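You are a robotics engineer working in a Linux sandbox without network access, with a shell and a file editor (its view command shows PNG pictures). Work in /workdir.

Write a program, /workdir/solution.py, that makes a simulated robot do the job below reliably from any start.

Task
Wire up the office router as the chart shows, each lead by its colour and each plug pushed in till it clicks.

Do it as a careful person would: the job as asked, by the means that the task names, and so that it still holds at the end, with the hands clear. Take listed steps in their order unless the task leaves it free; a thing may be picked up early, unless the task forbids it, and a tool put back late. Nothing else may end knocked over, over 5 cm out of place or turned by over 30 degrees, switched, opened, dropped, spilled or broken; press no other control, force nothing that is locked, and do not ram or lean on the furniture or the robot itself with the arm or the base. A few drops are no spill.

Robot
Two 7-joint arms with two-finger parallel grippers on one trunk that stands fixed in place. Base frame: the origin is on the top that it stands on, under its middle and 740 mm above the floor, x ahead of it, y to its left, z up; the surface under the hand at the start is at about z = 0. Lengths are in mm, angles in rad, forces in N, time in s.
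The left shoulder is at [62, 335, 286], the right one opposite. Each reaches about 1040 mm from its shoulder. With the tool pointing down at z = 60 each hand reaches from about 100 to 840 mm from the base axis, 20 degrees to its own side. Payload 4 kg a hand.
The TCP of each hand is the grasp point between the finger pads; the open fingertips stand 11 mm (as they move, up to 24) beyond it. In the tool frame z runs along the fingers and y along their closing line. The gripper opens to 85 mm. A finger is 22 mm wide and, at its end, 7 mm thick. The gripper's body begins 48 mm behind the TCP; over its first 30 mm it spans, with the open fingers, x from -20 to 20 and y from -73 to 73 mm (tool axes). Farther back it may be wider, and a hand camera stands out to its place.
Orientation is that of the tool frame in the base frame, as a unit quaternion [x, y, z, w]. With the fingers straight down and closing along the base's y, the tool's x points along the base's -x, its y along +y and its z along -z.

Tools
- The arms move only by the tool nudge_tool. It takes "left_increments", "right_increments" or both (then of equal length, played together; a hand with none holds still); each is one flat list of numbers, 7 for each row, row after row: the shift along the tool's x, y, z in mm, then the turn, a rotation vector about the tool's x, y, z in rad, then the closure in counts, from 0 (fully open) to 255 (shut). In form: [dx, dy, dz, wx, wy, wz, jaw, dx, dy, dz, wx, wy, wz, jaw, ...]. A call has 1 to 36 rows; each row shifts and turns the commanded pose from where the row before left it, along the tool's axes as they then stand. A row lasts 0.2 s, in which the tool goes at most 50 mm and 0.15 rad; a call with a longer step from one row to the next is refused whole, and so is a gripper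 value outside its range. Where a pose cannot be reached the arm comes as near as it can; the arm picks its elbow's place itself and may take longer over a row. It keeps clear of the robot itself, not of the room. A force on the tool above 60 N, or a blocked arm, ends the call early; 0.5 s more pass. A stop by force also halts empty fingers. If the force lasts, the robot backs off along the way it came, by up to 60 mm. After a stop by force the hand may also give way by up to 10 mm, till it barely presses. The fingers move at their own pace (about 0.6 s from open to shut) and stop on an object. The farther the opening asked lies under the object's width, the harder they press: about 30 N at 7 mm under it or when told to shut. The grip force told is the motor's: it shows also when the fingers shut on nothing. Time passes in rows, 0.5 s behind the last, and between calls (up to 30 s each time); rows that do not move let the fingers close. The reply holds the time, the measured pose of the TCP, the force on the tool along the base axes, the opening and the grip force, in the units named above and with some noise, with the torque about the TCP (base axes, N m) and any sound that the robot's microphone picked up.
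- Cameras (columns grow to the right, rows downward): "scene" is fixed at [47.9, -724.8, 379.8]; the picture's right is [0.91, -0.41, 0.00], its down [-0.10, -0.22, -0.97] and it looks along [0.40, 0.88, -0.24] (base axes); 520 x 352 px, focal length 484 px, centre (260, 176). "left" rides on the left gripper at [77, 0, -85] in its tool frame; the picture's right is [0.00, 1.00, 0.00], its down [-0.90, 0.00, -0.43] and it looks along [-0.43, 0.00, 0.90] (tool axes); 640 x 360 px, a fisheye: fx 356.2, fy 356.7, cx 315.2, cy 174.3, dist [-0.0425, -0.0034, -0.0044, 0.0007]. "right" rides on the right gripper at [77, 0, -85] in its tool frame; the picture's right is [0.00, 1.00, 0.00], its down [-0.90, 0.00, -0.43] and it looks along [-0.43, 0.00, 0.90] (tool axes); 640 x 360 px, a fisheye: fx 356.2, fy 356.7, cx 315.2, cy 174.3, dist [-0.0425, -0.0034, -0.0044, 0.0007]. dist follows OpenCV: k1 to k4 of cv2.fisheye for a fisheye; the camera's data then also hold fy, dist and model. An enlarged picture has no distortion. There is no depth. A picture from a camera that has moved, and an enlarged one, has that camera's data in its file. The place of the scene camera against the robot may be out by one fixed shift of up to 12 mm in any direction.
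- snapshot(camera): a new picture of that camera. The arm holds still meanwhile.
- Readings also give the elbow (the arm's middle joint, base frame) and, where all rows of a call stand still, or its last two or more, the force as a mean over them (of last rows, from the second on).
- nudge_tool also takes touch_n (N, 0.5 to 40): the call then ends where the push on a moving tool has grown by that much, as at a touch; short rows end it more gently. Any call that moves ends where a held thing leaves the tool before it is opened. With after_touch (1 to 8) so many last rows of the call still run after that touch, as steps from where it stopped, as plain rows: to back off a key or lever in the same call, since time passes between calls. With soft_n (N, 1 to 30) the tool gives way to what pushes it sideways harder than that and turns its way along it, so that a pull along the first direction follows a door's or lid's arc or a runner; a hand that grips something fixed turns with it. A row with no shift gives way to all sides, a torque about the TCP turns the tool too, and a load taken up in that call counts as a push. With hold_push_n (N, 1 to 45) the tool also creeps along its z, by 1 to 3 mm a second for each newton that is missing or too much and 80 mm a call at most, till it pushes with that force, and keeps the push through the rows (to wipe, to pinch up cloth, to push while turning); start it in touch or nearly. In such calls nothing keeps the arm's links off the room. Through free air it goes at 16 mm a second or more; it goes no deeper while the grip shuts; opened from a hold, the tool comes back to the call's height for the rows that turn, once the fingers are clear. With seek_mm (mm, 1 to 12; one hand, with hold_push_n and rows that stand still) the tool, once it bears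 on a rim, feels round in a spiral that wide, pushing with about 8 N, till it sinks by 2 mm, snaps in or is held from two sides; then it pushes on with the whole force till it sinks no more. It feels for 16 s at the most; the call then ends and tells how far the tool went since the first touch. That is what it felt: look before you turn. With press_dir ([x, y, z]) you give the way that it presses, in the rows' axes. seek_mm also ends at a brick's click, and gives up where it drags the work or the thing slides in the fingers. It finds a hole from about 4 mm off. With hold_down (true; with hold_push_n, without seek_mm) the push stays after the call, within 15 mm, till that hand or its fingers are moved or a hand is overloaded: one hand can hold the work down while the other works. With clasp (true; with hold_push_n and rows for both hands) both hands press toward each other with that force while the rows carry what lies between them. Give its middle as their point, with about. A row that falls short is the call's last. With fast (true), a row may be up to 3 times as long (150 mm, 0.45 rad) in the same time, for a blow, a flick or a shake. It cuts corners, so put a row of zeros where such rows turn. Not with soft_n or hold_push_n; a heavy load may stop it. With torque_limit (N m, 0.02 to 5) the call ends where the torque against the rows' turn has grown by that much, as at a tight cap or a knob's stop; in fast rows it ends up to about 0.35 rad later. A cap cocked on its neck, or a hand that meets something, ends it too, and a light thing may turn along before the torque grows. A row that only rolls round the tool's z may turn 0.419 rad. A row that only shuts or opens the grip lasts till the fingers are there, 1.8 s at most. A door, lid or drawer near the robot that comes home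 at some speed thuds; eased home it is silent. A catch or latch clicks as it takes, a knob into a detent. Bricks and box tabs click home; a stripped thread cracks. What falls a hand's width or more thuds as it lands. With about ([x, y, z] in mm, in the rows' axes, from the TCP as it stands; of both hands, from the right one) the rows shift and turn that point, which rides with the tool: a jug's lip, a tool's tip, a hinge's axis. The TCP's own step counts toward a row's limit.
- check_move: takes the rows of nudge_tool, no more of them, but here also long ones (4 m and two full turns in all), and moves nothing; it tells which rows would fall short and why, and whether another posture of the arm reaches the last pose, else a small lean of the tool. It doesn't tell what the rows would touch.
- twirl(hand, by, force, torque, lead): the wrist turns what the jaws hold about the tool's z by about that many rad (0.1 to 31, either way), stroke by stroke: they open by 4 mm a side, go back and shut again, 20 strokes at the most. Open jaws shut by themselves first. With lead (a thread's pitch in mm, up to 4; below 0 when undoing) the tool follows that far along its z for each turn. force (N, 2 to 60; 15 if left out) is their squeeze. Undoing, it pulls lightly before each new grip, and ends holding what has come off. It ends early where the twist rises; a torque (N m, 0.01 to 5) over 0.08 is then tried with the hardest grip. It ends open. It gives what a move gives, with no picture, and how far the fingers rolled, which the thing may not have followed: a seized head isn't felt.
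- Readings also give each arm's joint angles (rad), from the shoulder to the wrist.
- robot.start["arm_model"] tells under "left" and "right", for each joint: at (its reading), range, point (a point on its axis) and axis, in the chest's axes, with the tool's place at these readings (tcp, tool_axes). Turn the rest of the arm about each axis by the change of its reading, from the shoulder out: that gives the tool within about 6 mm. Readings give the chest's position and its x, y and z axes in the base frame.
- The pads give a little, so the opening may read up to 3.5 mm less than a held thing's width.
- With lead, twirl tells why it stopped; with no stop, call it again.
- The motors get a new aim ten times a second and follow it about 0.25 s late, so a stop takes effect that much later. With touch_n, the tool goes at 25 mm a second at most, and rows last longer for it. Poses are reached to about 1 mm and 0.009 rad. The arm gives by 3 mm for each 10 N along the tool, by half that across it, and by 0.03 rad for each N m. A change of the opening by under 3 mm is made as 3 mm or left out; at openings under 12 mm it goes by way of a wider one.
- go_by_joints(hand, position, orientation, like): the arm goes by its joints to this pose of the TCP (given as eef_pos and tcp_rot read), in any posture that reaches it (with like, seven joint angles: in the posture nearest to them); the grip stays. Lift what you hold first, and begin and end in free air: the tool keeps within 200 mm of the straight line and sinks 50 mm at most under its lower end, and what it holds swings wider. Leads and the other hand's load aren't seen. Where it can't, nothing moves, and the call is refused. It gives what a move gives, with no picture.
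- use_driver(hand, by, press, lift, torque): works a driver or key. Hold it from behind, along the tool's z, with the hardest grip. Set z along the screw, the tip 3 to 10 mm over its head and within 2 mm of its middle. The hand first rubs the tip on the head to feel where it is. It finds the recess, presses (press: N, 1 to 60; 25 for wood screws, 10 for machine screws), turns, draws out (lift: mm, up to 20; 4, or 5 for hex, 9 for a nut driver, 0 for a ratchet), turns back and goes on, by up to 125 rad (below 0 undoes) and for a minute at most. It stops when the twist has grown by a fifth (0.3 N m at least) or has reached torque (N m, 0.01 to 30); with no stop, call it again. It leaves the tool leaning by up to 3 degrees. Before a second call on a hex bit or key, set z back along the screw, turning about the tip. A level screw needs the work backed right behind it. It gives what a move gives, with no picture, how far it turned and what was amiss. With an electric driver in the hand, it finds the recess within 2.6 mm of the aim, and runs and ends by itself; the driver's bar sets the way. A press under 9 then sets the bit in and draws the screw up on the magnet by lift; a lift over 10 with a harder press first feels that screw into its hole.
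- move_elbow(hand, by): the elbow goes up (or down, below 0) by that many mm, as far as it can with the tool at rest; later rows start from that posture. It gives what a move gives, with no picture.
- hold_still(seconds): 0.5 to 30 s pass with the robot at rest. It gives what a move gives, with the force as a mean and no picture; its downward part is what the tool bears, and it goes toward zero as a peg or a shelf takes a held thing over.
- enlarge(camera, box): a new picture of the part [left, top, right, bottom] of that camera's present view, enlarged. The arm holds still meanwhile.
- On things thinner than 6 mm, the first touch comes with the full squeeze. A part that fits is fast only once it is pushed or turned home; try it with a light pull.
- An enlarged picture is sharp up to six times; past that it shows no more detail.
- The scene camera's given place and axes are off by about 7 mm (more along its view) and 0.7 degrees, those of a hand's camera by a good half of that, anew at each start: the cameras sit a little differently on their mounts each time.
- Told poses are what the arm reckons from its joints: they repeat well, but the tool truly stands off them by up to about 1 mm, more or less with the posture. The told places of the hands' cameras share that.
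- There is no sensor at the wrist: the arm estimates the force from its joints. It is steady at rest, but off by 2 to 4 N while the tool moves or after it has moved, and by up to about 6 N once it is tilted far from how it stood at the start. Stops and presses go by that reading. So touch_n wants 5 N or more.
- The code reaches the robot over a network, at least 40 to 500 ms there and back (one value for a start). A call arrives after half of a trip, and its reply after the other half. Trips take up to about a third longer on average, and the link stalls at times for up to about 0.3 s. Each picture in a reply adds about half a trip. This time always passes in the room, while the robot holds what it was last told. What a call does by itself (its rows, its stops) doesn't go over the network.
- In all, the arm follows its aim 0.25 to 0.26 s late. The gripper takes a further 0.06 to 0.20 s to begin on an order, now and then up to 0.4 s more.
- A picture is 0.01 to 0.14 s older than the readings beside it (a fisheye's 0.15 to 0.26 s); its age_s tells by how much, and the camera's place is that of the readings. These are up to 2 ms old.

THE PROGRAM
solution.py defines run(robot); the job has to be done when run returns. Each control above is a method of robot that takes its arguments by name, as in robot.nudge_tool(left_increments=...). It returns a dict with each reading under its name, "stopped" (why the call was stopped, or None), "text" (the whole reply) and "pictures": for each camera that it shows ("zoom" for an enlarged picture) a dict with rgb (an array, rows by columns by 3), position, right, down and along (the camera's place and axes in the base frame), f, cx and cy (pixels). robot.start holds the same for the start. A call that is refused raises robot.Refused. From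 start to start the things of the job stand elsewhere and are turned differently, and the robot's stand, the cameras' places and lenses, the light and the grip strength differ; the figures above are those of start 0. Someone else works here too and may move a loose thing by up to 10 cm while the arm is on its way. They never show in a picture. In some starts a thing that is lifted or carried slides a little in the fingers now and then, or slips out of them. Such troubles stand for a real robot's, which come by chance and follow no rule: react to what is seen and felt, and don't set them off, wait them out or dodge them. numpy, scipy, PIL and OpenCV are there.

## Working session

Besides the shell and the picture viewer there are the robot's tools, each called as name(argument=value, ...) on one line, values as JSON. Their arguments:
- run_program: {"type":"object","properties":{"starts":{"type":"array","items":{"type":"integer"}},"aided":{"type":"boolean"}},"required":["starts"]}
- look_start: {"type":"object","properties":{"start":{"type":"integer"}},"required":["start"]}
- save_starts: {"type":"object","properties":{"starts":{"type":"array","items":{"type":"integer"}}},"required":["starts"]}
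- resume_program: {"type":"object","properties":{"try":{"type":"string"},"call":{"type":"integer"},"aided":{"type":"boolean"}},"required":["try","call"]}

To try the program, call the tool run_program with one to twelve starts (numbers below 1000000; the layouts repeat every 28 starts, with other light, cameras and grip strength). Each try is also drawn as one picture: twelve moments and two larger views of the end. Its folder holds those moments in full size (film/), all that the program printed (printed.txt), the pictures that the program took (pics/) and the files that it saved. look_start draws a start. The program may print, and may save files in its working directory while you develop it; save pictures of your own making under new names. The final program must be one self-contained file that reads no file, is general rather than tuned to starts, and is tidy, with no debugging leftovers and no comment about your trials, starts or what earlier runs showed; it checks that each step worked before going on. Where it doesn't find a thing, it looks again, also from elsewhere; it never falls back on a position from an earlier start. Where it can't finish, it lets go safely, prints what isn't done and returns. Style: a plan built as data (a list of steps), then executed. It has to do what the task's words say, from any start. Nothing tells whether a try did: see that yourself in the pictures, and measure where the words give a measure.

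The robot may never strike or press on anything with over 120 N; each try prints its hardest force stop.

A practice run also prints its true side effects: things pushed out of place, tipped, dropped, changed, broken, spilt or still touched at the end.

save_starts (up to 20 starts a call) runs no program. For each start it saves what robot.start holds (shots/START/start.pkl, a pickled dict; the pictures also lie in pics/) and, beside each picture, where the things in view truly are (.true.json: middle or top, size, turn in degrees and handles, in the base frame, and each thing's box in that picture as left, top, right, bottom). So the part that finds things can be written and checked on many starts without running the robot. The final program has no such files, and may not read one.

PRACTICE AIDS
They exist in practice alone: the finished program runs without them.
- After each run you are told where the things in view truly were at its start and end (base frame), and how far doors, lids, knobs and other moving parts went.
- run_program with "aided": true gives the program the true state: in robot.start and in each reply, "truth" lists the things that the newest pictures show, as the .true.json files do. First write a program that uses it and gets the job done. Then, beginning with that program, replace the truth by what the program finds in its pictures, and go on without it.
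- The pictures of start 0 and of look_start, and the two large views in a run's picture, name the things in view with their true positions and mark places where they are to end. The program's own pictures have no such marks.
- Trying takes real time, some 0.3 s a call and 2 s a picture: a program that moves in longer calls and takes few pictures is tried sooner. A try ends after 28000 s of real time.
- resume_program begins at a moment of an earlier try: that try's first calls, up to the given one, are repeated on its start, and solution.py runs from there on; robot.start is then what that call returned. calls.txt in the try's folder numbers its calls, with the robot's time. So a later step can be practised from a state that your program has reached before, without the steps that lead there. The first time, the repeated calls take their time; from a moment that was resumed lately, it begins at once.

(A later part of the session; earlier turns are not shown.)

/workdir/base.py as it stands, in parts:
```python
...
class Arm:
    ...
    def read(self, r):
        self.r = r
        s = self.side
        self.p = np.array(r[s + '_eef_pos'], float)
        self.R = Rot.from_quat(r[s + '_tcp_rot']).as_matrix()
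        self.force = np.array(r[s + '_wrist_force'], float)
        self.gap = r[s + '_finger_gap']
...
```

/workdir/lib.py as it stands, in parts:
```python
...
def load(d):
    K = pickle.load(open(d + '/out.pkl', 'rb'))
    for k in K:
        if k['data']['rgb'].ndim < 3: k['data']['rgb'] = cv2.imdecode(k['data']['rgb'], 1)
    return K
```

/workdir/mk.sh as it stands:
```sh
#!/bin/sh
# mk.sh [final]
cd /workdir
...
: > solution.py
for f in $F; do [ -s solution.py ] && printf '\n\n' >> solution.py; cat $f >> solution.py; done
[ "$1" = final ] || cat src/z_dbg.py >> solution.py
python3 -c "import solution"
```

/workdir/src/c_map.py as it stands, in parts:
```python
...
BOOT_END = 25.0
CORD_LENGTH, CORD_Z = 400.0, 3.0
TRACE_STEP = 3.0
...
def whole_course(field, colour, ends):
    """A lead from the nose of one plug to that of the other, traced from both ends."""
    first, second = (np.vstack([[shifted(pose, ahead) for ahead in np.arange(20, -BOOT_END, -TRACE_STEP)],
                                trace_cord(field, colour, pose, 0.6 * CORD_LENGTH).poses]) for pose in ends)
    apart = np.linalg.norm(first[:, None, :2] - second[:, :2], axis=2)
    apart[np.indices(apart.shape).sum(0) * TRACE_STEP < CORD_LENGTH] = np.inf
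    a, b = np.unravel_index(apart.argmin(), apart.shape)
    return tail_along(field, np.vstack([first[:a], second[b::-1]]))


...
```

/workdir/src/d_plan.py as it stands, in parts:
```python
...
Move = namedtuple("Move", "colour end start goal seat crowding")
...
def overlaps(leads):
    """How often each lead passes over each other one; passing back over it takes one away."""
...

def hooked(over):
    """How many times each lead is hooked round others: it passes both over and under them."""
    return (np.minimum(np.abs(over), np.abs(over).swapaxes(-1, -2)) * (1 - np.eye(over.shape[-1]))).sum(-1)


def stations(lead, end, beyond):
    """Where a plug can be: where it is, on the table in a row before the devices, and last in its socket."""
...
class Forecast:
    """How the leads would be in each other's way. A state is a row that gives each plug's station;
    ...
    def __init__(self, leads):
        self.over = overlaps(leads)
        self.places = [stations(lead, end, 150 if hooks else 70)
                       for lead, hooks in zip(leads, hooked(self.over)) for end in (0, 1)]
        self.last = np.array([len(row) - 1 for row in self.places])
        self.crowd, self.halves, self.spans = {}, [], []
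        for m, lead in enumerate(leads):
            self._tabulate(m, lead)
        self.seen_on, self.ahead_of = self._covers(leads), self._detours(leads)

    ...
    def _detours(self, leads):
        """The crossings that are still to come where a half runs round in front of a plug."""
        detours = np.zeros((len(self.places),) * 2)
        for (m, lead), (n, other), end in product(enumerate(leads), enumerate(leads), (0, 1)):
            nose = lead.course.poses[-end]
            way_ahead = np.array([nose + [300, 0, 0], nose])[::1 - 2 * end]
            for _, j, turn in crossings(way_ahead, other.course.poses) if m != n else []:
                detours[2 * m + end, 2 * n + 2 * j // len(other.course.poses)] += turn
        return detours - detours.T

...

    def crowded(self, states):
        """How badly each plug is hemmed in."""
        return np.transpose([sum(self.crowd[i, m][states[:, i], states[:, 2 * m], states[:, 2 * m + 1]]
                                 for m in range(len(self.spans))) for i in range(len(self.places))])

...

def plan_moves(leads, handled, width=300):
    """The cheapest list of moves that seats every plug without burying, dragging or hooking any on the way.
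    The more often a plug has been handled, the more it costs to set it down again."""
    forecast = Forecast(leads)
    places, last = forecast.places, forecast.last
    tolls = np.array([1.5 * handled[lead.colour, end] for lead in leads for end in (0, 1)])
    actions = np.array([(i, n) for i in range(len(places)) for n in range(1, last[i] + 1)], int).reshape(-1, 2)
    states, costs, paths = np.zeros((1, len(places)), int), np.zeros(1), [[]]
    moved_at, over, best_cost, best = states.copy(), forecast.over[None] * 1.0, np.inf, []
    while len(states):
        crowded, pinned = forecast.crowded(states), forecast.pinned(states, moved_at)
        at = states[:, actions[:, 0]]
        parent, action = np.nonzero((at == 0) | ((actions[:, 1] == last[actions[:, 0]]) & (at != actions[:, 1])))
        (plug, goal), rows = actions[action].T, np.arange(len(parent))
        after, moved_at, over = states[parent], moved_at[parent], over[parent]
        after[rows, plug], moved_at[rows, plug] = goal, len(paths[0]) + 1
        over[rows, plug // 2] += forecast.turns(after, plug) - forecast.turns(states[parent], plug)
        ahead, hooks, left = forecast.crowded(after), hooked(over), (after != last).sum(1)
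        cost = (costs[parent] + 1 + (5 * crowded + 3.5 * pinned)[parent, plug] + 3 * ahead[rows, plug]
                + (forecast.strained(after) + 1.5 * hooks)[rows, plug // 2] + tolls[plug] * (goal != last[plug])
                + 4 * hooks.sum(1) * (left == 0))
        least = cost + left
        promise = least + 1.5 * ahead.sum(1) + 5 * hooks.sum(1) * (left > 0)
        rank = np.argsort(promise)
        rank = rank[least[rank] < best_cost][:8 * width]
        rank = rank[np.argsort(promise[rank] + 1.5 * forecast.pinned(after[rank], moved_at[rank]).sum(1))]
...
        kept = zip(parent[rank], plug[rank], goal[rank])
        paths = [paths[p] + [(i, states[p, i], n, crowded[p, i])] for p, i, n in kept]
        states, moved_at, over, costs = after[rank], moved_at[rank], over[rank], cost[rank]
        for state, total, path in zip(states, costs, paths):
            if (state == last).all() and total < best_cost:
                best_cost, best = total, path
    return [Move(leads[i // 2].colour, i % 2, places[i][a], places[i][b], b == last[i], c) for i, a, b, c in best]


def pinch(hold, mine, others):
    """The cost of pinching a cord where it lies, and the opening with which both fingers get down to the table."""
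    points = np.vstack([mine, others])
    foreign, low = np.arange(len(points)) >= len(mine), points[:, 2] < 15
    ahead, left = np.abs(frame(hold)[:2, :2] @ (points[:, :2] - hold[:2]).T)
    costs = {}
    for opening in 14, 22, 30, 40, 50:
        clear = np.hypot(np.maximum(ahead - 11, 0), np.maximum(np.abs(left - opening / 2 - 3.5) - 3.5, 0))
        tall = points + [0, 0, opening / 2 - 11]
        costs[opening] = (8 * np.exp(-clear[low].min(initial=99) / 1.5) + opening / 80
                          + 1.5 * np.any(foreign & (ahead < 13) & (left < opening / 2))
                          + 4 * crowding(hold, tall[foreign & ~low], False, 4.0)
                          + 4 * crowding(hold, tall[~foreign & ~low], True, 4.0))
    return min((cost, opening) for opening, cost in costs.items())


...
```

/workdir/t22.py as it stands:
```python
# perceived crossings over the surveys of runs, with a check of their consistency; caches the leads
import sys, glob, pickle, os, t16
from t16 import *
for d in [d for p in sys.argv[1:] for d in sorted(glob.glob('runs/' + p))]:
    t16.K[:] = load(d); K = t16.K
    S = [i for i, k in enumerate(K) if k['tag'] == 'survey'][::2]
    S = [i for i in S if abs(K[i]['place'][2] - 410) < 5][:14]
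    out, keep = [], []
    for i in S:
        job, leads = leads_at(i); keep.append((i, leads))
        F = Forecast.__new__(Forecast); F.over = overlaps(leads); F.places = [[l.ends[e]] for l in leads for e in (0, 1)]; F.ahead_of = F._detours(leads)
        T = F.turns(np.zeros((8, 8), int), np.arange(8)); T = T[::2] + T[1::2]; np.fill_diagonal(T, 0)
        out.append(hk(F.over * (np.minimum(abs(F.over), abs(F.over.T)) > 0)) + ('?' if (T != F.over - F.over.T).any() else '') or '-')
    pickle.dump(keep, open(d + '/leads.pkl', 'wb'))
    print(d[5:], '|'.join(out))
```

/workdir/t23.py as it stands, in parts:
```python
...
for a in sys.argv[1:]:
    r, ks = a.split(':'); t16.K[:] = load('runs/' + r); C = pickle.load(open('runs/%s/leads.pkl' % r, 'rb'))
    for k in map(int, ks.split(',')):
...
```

View /workdir/v/a.png

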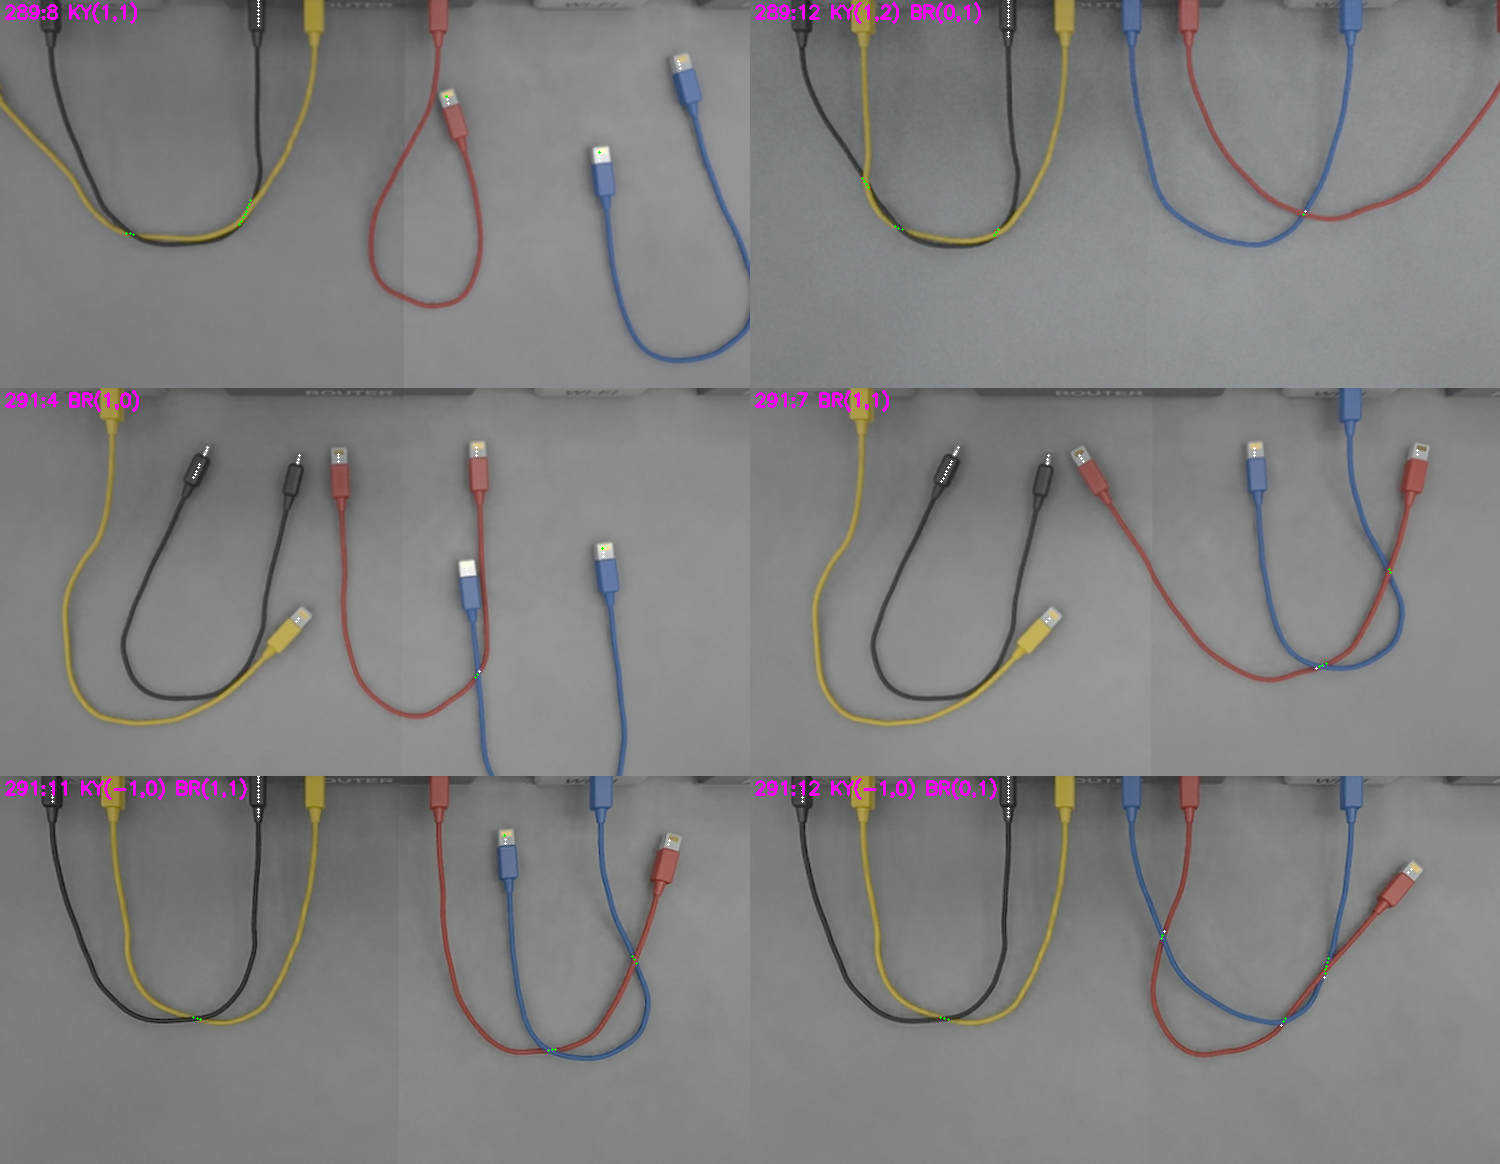

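```bash
cd /workdir; python3 - <<'E'
def sub(p, *pairs):
    s = open(p).read()
    for a, b in pairs:
        assert s.count(a) == 1, (p, a, s.count(a))
        s = s.replace(a, b)
    open(p, 'w').write(s)
sub('src/c_map.py', ('"""A lead from the nose of one plug to that of the other, traced from both ends."""', '"""A lead from one plug to the other, traced from both ends."""'),
 ('np.arange(20, -BOOT_END, -TRACE_STEP)', 'np.arange(0, -BOOT_END, -TRACE_STEP)'), ('* TRACE_STEP < CORD_LENGTH] = np.inf', '* TRACE_STEP < 0.9 * CORD_LENGTH] = np.inf'))
sub('src/d_plan.py',
('''def hooked(over):
    """How many times each lead is hooked round others: it passes both over and under them."""
    return (np.minimum(np.abs(over), np.abs(over).swapaxes(-1, -2)) * (1 - np.eye(over.shape[-1]))).sum(-1)


''', ''),
('''        self.over = overlaps(leads)
        self.places = [stations(lead, end, 150 if hooks else 70)
                       for lead, hooks in zip(leads, hooked(self.over)) for end in (0, 1)]
''', '''        middles = np.array([np.mean(lead.homes, 0)[1] for lead in leads])
        self.over, self.drawn_apart = overlaps(leads), np.minimum(np.abs(middles - middles[:, None]) / 250, 1)
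        self.places = [stations(lead, end, 150 if hooks > 0.5 else 70)
                       for lead, hooks in zip(leads, self.hooked(self.over)) for end in (0, 1)]
'''),
('''    def crowded(self, states):''', '''    def hooked(self, over):
        """How badly each lead is hooked round others, by passing both over and under them."""
        return (np.minimum(np.abs(over), np.abs(over).swapaxes(-1, -2)) * self.drawn_apart).sum(-1)

    def crowded(self, states):'''),
('''            nose = lead.course.poses[-end]
            way_ahead = np.array([nose + [300, 0, 0], nose])[::1 - 2 * end]
''', '''            plug = lead.course.poses[-end]
            way_ahead = np.array([plug + [300, 0, 0], plug])[::1 - 2 * end]
'''),
("forecast.crowded(after), hooked(over),", "forecast.crowded(after), forecast.hooked(over),"))
E
./mk.sh; python3 t22.py '025_*' '017_start64' '017_start96' '019_start98' '020_start105' '020_start110' | sed 's/(\(-\?[0-9]\),\(-\?[0-9]\))//g'
cat > t24.py <<'E'
# search quality: t24.py 'old=>new' ... ; widths from env
import sys, pickle, time, os, inspect, solution
from t16 import *
src = open('src/d_plan.py').read(); src = src[src.index('def plan_moves'):src.index('def pinch')]
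src = src.replace('    return [Move(', '    COST.append(best_cost)\n    return [Move(').replace('Forecast(leads)', 'FC')
cases = [('025_start292', 0), ('025_start288', 0), ('025_start294', 0), ('025_start301', 0), ('025_start291', 0), ('025_start289', 0), ('025_start295', 0), ('020_start110', 0)]
L = [pickle.load(open('runs/%s/leads.pkl' % r, 'rb'))[k][1] for r, k in cases]; FCS = [Forecast(l) for l in L]
for variant in sys.argv[1:]:
    width, *edits = variant.split(';'); s = src
    for e in edits:
        a, b = e.split('=>'); assert a in s, a; s = s.replace(a, b)
    G = dict(vars(solution), COST=[]); exec(s, G); t = time.time(); P = []
    for l, G['FC'] in zip(L, FCS): P.append(G['plan_moves'](l, Counter(), int(width)))
    print(variant[:90], '%.1fs' % ((time.time() - t) / len(L)), np.round(G['COST'], 1), 'sum %.1f' % sum(G['COST']), [len(p) for p in P])
    if os.environ.get('V'):
        for c, p in zip(cases, P): print('   ', c[0][-3:], ' '.join('%s%d%s' % ('K' if m.colour == 'black' else m.colour[0].upper(), m.end, '' if m.seat else '@%d' % m.goal[1]) for m in p))
E
python3 t24.py 300 1500
```

```text
025_start288 -|-|-|KR|KR|KR|KR|KY KR|KY|-|-|KY|KY|KY
025_start289 -|-|-|-|-|-|-|-|KY|KY|KY|KY|KY|KY
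025_start290 -|-|-|-|-|-|-|-|-|-
025_start291 -|-|-|-|-|-|BR|BR|BR|BR|BR|BR|-|-
025_start292 KB KR|KB KR|KB KR|KB KR|KB KR|KB KR BR|KB BR|KB KR BR|KB KR BR|KB BR|KB BR|KB BR|KB BR|KB BR
025_start294 -|-|-|-|-|-|-|-|-|-|-|-|-|KB
025_start295 -|-|-|-|-|-|-|-|-|-|-|-|-
025_start301 -|-|-|-|-|-|-|-|-|-|-|-
017_start64 -|-|-|KR|KR|KR|KR|KR|-|KY|-|-|-|-
017_start96 KB KR|KB KR|KB KR|KB KR|KB KR|KB KR|KB KR|KB KR|KB KR|KB KR|KB KR|KR|KB|-
019_start98 -|-|-|-|-|-|-|-|-|-|-|-|KB|KB
020_start105 -|-|-|KY|KY|KY|-|-|-|KR|-|-|-|-
020_start110 -|-|-|-|-|-|-|-|-|-|-|-|-|-
300 2.0s [86.2 44.1 36.3 25.1 23.4 19.9 22.6 21.8] sum 279.5 [15, 14, 14, 13, 13, 12, 10, 13]
1500 11.6s [59.3 37.5 23.3 23.2 22.9 19.9 22.6 21.6] sum 230.3 [14, 14, 13, 11, 13, 12, 12, 13]
```

```bash
cd /workdir && ls && wc -l src/*.py && cat mk.sh && cat t24.py
```

```text
Z7.pkl
ba.py
base.py
brief.py
cal.py
exp1.py
exp2.py
geo.py
inhand.pkl
lib.py
mk.sh
mont.py
old
pecks.py
pics
runs
sheet.py
shots
show.py
solution.py
src
start0
t1.py
t10.py
t11.py
t12.py
t13.py
t14.py
t15.py
t16.py
t17.py
t18.py
t19.py
t2.py
t20.py
t21.py
t22.py
t23.py
t24.py
t3.py
t4.py
t5.py
t6.py
t7.py
t8.py
t9.py
v
xs.pkl
  137 src/a_geom.py
   67 src/b_chart.py
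   98 src/b_dev.py
  181 src/c_map.py
  235 src/d_plan.py
  144 src/e_hand.py
  405 src/f_job.py
   59 src/z_dbg.py
 1326 total
#!/bin/sh
# mk.sh [final]
cd /workdir
F="src/a_geom.py src/b_dev.py src/b_chart.py src/c_map.py src/d_plan.py src/e_hand.py src/f_job.py"
: > solution.py
for f in $F; do [ -s solution.py ] && printf '\n\n' >> solution.py; cat $f >> solution.py; done
[ "$1" = final ] || cat src/z_dbg.py >> solution.py
python3 -c "import solution"
# search quality: t24.py 'old=>new' ... ; widths from env
import sys, pickle, time, os, inspect, solution
from t16 import *
src = open('src/d_plan.py').read(); src = src[src.index('def plan_moves'):src.index('def pinch')]
src = src.replace('    return [Move(', '    COST.append(best_cost)\n    return [Move(').replace('Forecast(leads)', 'FC')
cases = [('025_start292', 0), ('025_start288', 0), ('025_start294', 0), ('025_start301', 0), ('025_start291', 0), ('025_start289', 0), ('025_start295', 0), ('020_start110', 0)]
L = [pickle.load(open('runs/%s/leads.pkl' % r, 'rb'))[k][1] for r, k in cases]; FCS = [Forecast(l) for l in L]
for variant in sys.argv[1:]:
    width, *edits = variant.split(';'); s = src
    for e in edits:
        a, b = e.split('=>'); assert a in s, a; s = s.replace(a, b)
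    G = dict(vars(solution), COST=[]); exec(s, G); t = time.time(); P = []
    for l, G['FC'] in zip(L, FCS): P.append(G['plan_moves'](l, Counter(), int(width)))
    print(variant[:90], '%.1fs' % ((time.time() - t) / len(L)), np.round(G['COST'], 1), 'sum %.1f' % sum(G['COST']), [len(p) for p in P])
    if os.environ.get('V'):
        for c, p in zip(cases, P): print('   ', c[0][-3:], ' '.join('%s%d%s' % ('K' if m.colour == 'black' else m.colour[0].upper(), m.end, '' if m.seat else '@%d' % m.goal[1]) for m in p))
```

```bash
cd /workdir && cat src/d_plan.py
```

```text
# ---- Planning the moves ----

STAGING_ROW = 50.0
Lead = namedtuple("Lead", "colour ends seated homes cord tails course")
Move = namedtuple("Move", "colour end start goal seat crowding")


def likely_cord(a, b):
    """Points along the cord between plugs at two poses: the smooth curve of the right length."""
    t = np.linspace(0, 1, 50)[:, None]
    handle = np.linspace(20, 300, 15)[:, None, None]
    (p, u), (q, v) = [(pose[:2] - BOOT_END * heading(pose[2])[:2], heading(pose[2])[:2]) for pose in (a, b)]
    curves = p + (q - p) * t * t * (3 - 2 * t) - 3 * handle * t * (1 - t) * ((1 - t) * u + t * v)
    return curves[np.abs(np.linalg.norm(np.diff(curves, axis=1), axis=2).sum(1) - CORD_LENGTH).argmin()]


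def cord_heights(cord, sockets):
    """How high a cord hangs: it sinks from each seated plug to the table."""
    far = np.min([np.linalg.norm(cord - pose[:2], axis=1) for pose in sockets] + [np.full(len(cord), 999)], 0)
    return np.interp(far, [60, 170], [SOCKET_Z, CORD_Z])


def obstacles(cord, ends, seated):
    """A lead as points x, y, with the room that the fingers need round each: higher up they are wider."""
    heights = cord_heights(cord, [pose for pose, held in zip(ends, seated) if held])
    plugs = [[*(spot(pose) + a * heading(pose[2]))[:2], 40 if held else 27]
             for pose, held in zip(ends, seated) for a in (-15, 0, 15)]
    return np.vstack([np.c_[cord, np.interp(heights, [4, 12, SOCKET_Z], [6, 22, 34])], plugs])


def crowding(pose, points, own, doubt):
    """How badly obstacles would be in the way of gripping a plug at a pose; 1 is touching."""
    ahead, left = frame(pose)[:2, :2] @ (points[:, :2] - pose[:2]).T
    clear = np.hypot(ahead - np.clip(ahead, -10, 8), left) - points[:, 2]
    if own:
        clear[(np.abs(left) < 16) & (ahead > -90) & (ahead < 32)] = 999
    return np.exp(-max(clear.min(initial=999), -0.5 * doubt) / doubt)


def crossings(a, b):
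    """Where two polylines cross: the piece of each, and 1 or -1 by the side from which it comes."""
    def sides(line, points):
        return (np.diff(line).conj()[:, None] * (points - line[:-1, None])).imag > 0

    a, b = a[:, :2] @ [1, 1j], b[:, :2] @ [1, 1j]
    turn = np.diff(sides(a, b).astype(int))
    i, j = np.nonzero(turn * np.diff(sides(b, a).astype(int)).T)
    return zip(i, j, turn[i, j])


def overlaps(leads):
    """How often each lead passes over each other one; passing back over it takes one away."""
    over = np.zeros((len(leads),) * 2, np.int8)
    for (m, one), (n, other) in combinations(enumerate(leads), 2):
        for i, j, turn in crossings(one.course.poses, other.course.poses):
            shows = Counter([*one.course.on_top[i:i + 2], *other.course.on_top[j:j + 2]])
            if shows[one.colour] > shows[other.colour]:
                over[m, n] += turn
            else:
                over[n, m] -= turn
    return over


def stations(lead, end, beyond):
    """Where a plug can be: where it is, on the table in a row before the devices, and last in its socket."""
    now, home = lead.ends[end], lead.homes[end]
    if lead.seated[end]:
        return [home]
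    low, high = sorted([now[1], home[1]])
    shifts = [s for s in np.arange(-400, 400, 20) if low - beyond < home[1] + s < high + beyond]
    row = [shifted(home, -STAGING_ROW, s) for s in shifts]
    return [now] + [pose for pose in row if np.linalg.norm((pose - now) * [1, 1, 50]) > 30] + [home]


def lifting_drags(along):
    """How much a thing that lies on a cord that far behind the plug is dragged when the plug is carried."""
    return np.interp(along, [100, 200], [1, 0.25])


class Forecast:
    """How the leads would be in each other's way. A state is a row that gives each plug's station;
    plugs 2 m and 2 m + 1, and the halves of the cord behind them, belong to lead m."""

    def __init__(self, leads):
        middles = np.array([np.mean(lead.homes, 0)[1] for lead in leads])
        self.over, self.drawn_apart = overlaps(leads), np.minimum(np.abs(middles - middles[:, None]) / 250, 1)
        self.places = [stations(lead, end, 150 if hooks > 0.5 else 70)
                       for lead, hooks in zip(leads, self.hooked(self.over)) for end in (0, 1)]
        self.last = np.array([len(row) - 1 for row in self.places])
        self.crowd, self.halves, self.spans = {}, [], []
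        for m, lead in enumerate(leads):
            self._tabulate(m, lead)
        self.seen_on, self.ahead_of = self._covers(leads), self._detours(leads)

    def _tabulate(self, m, lead):
        lefts, rights = self.places[2 * m:2 * m + 2]
        apart = np.array(lefts)[:, None, :2] - np.array(rights)[None, :, :2]
        self.spans.append(np.clip((70 - apart[..., 1]) / 30, 0, 3) ** 2
                          + np.clip((np.linalg.norm(apart, axis=2) - 245) / 45, 0, None) ** 2)
        self.halves.append(np.zeros((len(lefts), len(rights), 2, 9), np.complex64))
        for i, row in enumerate(self.places):
            self.crowd[i, m] = np.zeros((len(row), len(lefts), len(rights)))
        for j, k in np.ndindex(len(lefts), len(rights)):
            ends, moved = (lefts[j], rights[k]), j or k
            cord = likely_cord(*ends)
            for end, (half, tail) in enumerate(zip((cord[:25:3], cord[:24:-3]), lead.tails)):
                self.halves[m][j, k, end] = (half if moved or not tail else tail.poses[:57:7, :2]) @ [1, 1j]
            points = obstacles(cord if moved else lead.cord, ends, [j, k] == self.last[2 * m:2 * m + 2])
            for i, row in enumerate(self.places):
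                for n, pose in enumerate(row[:-1]):
                    self.crowd[i, m][n, j, k] = crowding(pose, points, i // 2 == m, 10.0 if moved else 4.0)

    def _covers(self, leads):
        """How much each half is seen to lie on each other one."""
        covers = np.zeros((len(self.places),) * 2)
        for i, tail in enumerate(tail for lead in leads for tail in lead.tails):
            for m, other in enumerate(leads):
                for n in np.flatnonzero(tail.on_top == other.colour) if tail and m != i // 2 else []:
                    q = 2 * m + np.abs(self.halves[m][0, 0] - tail.poses[n, :2] @ [1, 1j]).min(1).argmin()
                    covers[i, q] = max(covers[i, q], lifting_drags(n * TRACE_STEP))
        return covers

    def _detours(self, leads):
        """The crossings that are still to come where a half runs round in front of a plug."""
        detours = np.zeros((len(self.places),) * 2)
        for (m, lead), (n, other), end in product(enumerate(leads), enumerate(leads), (0, 1)):
            plug = lead.course.poses[-end]
            way_ahead = np.array([plug + [300, 0, 0], plug])[::1 - 2 * end]
            for _, j, turn in crossings(way_ahead, other.course.poses) if m != n else []:
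                detours[2 * m + end, 2 * n + 2 * j // len(other.course.poses)] += turn
        return detours - detours.T

    def turns(self, states, plugs):
        """In each state, how the cord behind a plug crosses each lead, but for a constant."""
        rows, ways = np.arange(len(states)), np.resize([-1, 1], len(self.places))
        y = np.transpose([np.array(row)[states[:, i], 1] for i, row in enumerate(self.places)])
        turns = 0.5 * np.sign(y - y[rows, plugs, None]) * ways * ways[plugs, None]
        turns -= self.ahead_of[plugs] * (states + states[rows, plugs, None] == 0)
        return turns[:, ::2] + turns[:, 1::2]

    def hooked(self, over):
        """How badly each lead is hooked round others, by passing both over and under them."""
        return (np.minimum(np.abs(over), np.abs(over).swapaxes(-1, -2)) * self.drawn_apart).sum(-1)

    def crowded(self, states):
        """How badly each plug is hemmed in."""
        return np.transpose([sum(self.crowd[i, m][states[:, i], states[:, 2 * m], states[:, 2 * m + 1]]
                                 for m in range(len(self.spans))) for i in range(len(self.places))])

    def pinned(self, states, moved_at):
        """How much carrying each plug would drag other leads about; what was moved later lies on top."""
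        halves = np.hstack([table[states[:, 2 * m], states[:, 2 * m + 1]] for m, table in enumerate(self.halves)])
        apart = np.abs(halves[:, :, None, :, None] - halves[:, None, :, None, :]).min(4)
        crosses = (np.clip(2 - apart / 14, 0, 1) * lifting_drags(21 * np.arange(9))).max(3)
        mine, theirs, lead = moved_at[:, :, None], moved_at[:, None, :], np.arange(len(self.places)) // 2
        covers = np.where(mine + theirs == 0, self.seen_on, crosses * (theirs > mine)) * (lead[:, None] != lead)
        return (covers * np.where(states == self.last, 0.25, 1)[:, None]).sum(2) * (states != self.last)

    def strained(self, states):
        """How ill each lead's cord suits the places of its plugs."""
        return np.transpose([table[states[:, 2 * m], states[:, 2 * m + 1]] for m, table in enumerate(self.spans)])


def plan_moves(leads, handled, width=300):
    """The cheapest list of moves that seats every plug without burying, dragging or hooking any on the way.
    The more often a plug has been handled, the more it costs to set it down again."""
    forecast = Forecast(leads)
    places, last = forecast.places, forecast.last
    tolls = np.array([1.5 * handled[lead.colour, end] for lead in leads for end in (0, 1)])
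    actions = np.array([(i, n) for i in range(len(places)) for n in range(1, last[i] + 1)], int).reshape(-1, 2)
    states, costs, paths = np.zeros((1, len(places)), int), np.zeros(1), [[]]
    moved_at, over, best_cost, best = states.copy(), forecast.over[None] * 1.0, np.inf, []
    while len(states):
        crowded, pinned = forecast.crowded(states), forecast.pinned(states, moved_at)
        at = states[:, actions[:, 0]]
        parent, action = np.nonzero((at == 0) | ((actions[:, 1] == last[actions[:, 0]]) & (at != actions[:, 1])))
        (plug, goal), rows = actions[action].T, np.arange(len(parent))
        after, moved_at, over = states[parent], moved_at[parent], over[parent]
        after[rows, plug], moved_at[rows, plug] = goal, len(paths[0]) + 1
        over[rows, plug // 2] += forecast.turns(after, plug) - forecast.turns(states[parent], plug)
        ahead, hooks, left = forecast.crowded(after), forecast.hooked(over), (after != last).sum(1)
        cost = (costs[parent] + 1 + (5 * crowded + 3.5 * pinned)[parent, plug] + 3 * ahead[rows, plug]
                + (forecast.strained(after) + 1.5 * hooks)[rows, plug // 2] + tolls[plug] * (goal != last[plug])
                + 4 * hooks.sum(1) * (left == 0))
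        least = cost + left
        promise = least + 1.5 * ahead.sum(1) + 5 * hooks.sum(1) * (left > 0)
        rank = np.argsort(promise)
        rank = rank[least[rank] < best_cost][:8 * width]
        rank = rank[np.argsort(promise[rank] + 1.5 * forecast.pinned(after[rank], moved_at[rank]).sum(1))]
        rank = rank[np.sort(np.unique(np.c_[after, hooks][rank], axis=0, return_index=True)[1])][:width]
        kept = zip(parent[rank], plug[rank], goal[rank])
        paths = [paths[p] + [(i, states[p, i], n, crowded[p, i])] for p, i, n in kept]
        states, moved_at, over, costs = after[rank], moved_at[rank], over[rank], cost[rank]
        for state, total, path in zip(states, costs, paths):
            if (state == last).all() and total < best_cost:
                best_cost, best = total, path
    return [Move(leads[i // 2].colour, i % 2, places[i][a], places[i][b], b == last[i], c) for i, a, b, c in best]


def pinch(hold, mine, others):
    """The cost of pinching a cord where it lies, and the opening with which both fingers get down to the table."""
    points = np.vstack([mine, others])
    foreign, low = np.arange(len(points)) >= len(mine), points[:, 2] < 15
    ahead, left = np.abs(frame(hold)[:2, :2] @ (points[:, :2] - hold[:2]).T)
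    costs = {}
    for opening in 14, 22, 30, 40, 50:
        clear = np.hypot(np.maximum(ahead - 11, 0), np.maximum(np.abs(left - opening / 2 - 3.5) - 3.5, 0))
        tall = points + [0, 0, opening / 2 - 11]
        costs[opening] = (8 * np.exp(-clear[low].min(initial=99) / 1.5) + opening / 80
                          + 1.5 * np.any(foreign & (ahead < 13) & (left < opening / 2))
                          + 4 * crowding(hold, tall[foreign & ~low], False, 4.0)
                          + 4 * crowding(hold, tall[~foreign & ~low], True, 4.0))
    return min((cost, opening) for opening, cost in costs.items())


def plan_tugs(leads, move, face, tried):
    """Ways to draw a plug into the open by its cord, as (cost, grip pose, end pose, opening), cheapest first."""
    own = next(lead for lead in leads if lead.colour == move.colour)
    mine = obstacles(own.cord, own.ends, own.seated)
    others = np.vstack([obstacles(lead.cord, lead.ends, lead.seated) for lead in leads if lead is not own])
    tail, ways = own.tails[move.end], []
    for n in np.flatnonzero((tail.on_top == own.colour) & (tail.poses[:, 0] < face - 45))[3::3]:
        hold, behind = tail.poses[n], BOOT_END + n * TRACE_STEP
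        grip, opening = pinch(hold, mine, others)
        grip += 4 * sum(np.exp(-np.hypot(*(hold - old)[:2]) / 20) for old in tried)
        for turn, length in product(rad([0, 30, -30, 60, -60]), (45, 75, 110)):
            end = shifted(shifted(hold, turn=turn), -length)
            lies = shifted(np.r_[end[:2], np.arctan2(*(move.start - end)[1::-1])], behind)
            drawn = np.hypot(*(move.start - end)[:2]) - behind
            swept = max(crowding(pose, others[others[:, 2] > 15], False, 6.0) for pose in np.linspace(hold, end, 5))
            astray = max(lies[0] - face + 60, face - 300 - end[0], 30 - drawn, 0) / 15
            cost = (grip + 3 * crowding(lies, others, False, 10.0) + 2 * swept + astray
                    + behind / 100 + length / 200 + 0.6 * abs(turn) + 0.5 * abs(lies[2]))
            ways.append((cost, hold, end, opening))
    return sorted(ways, key=lambda way: way[0])
```

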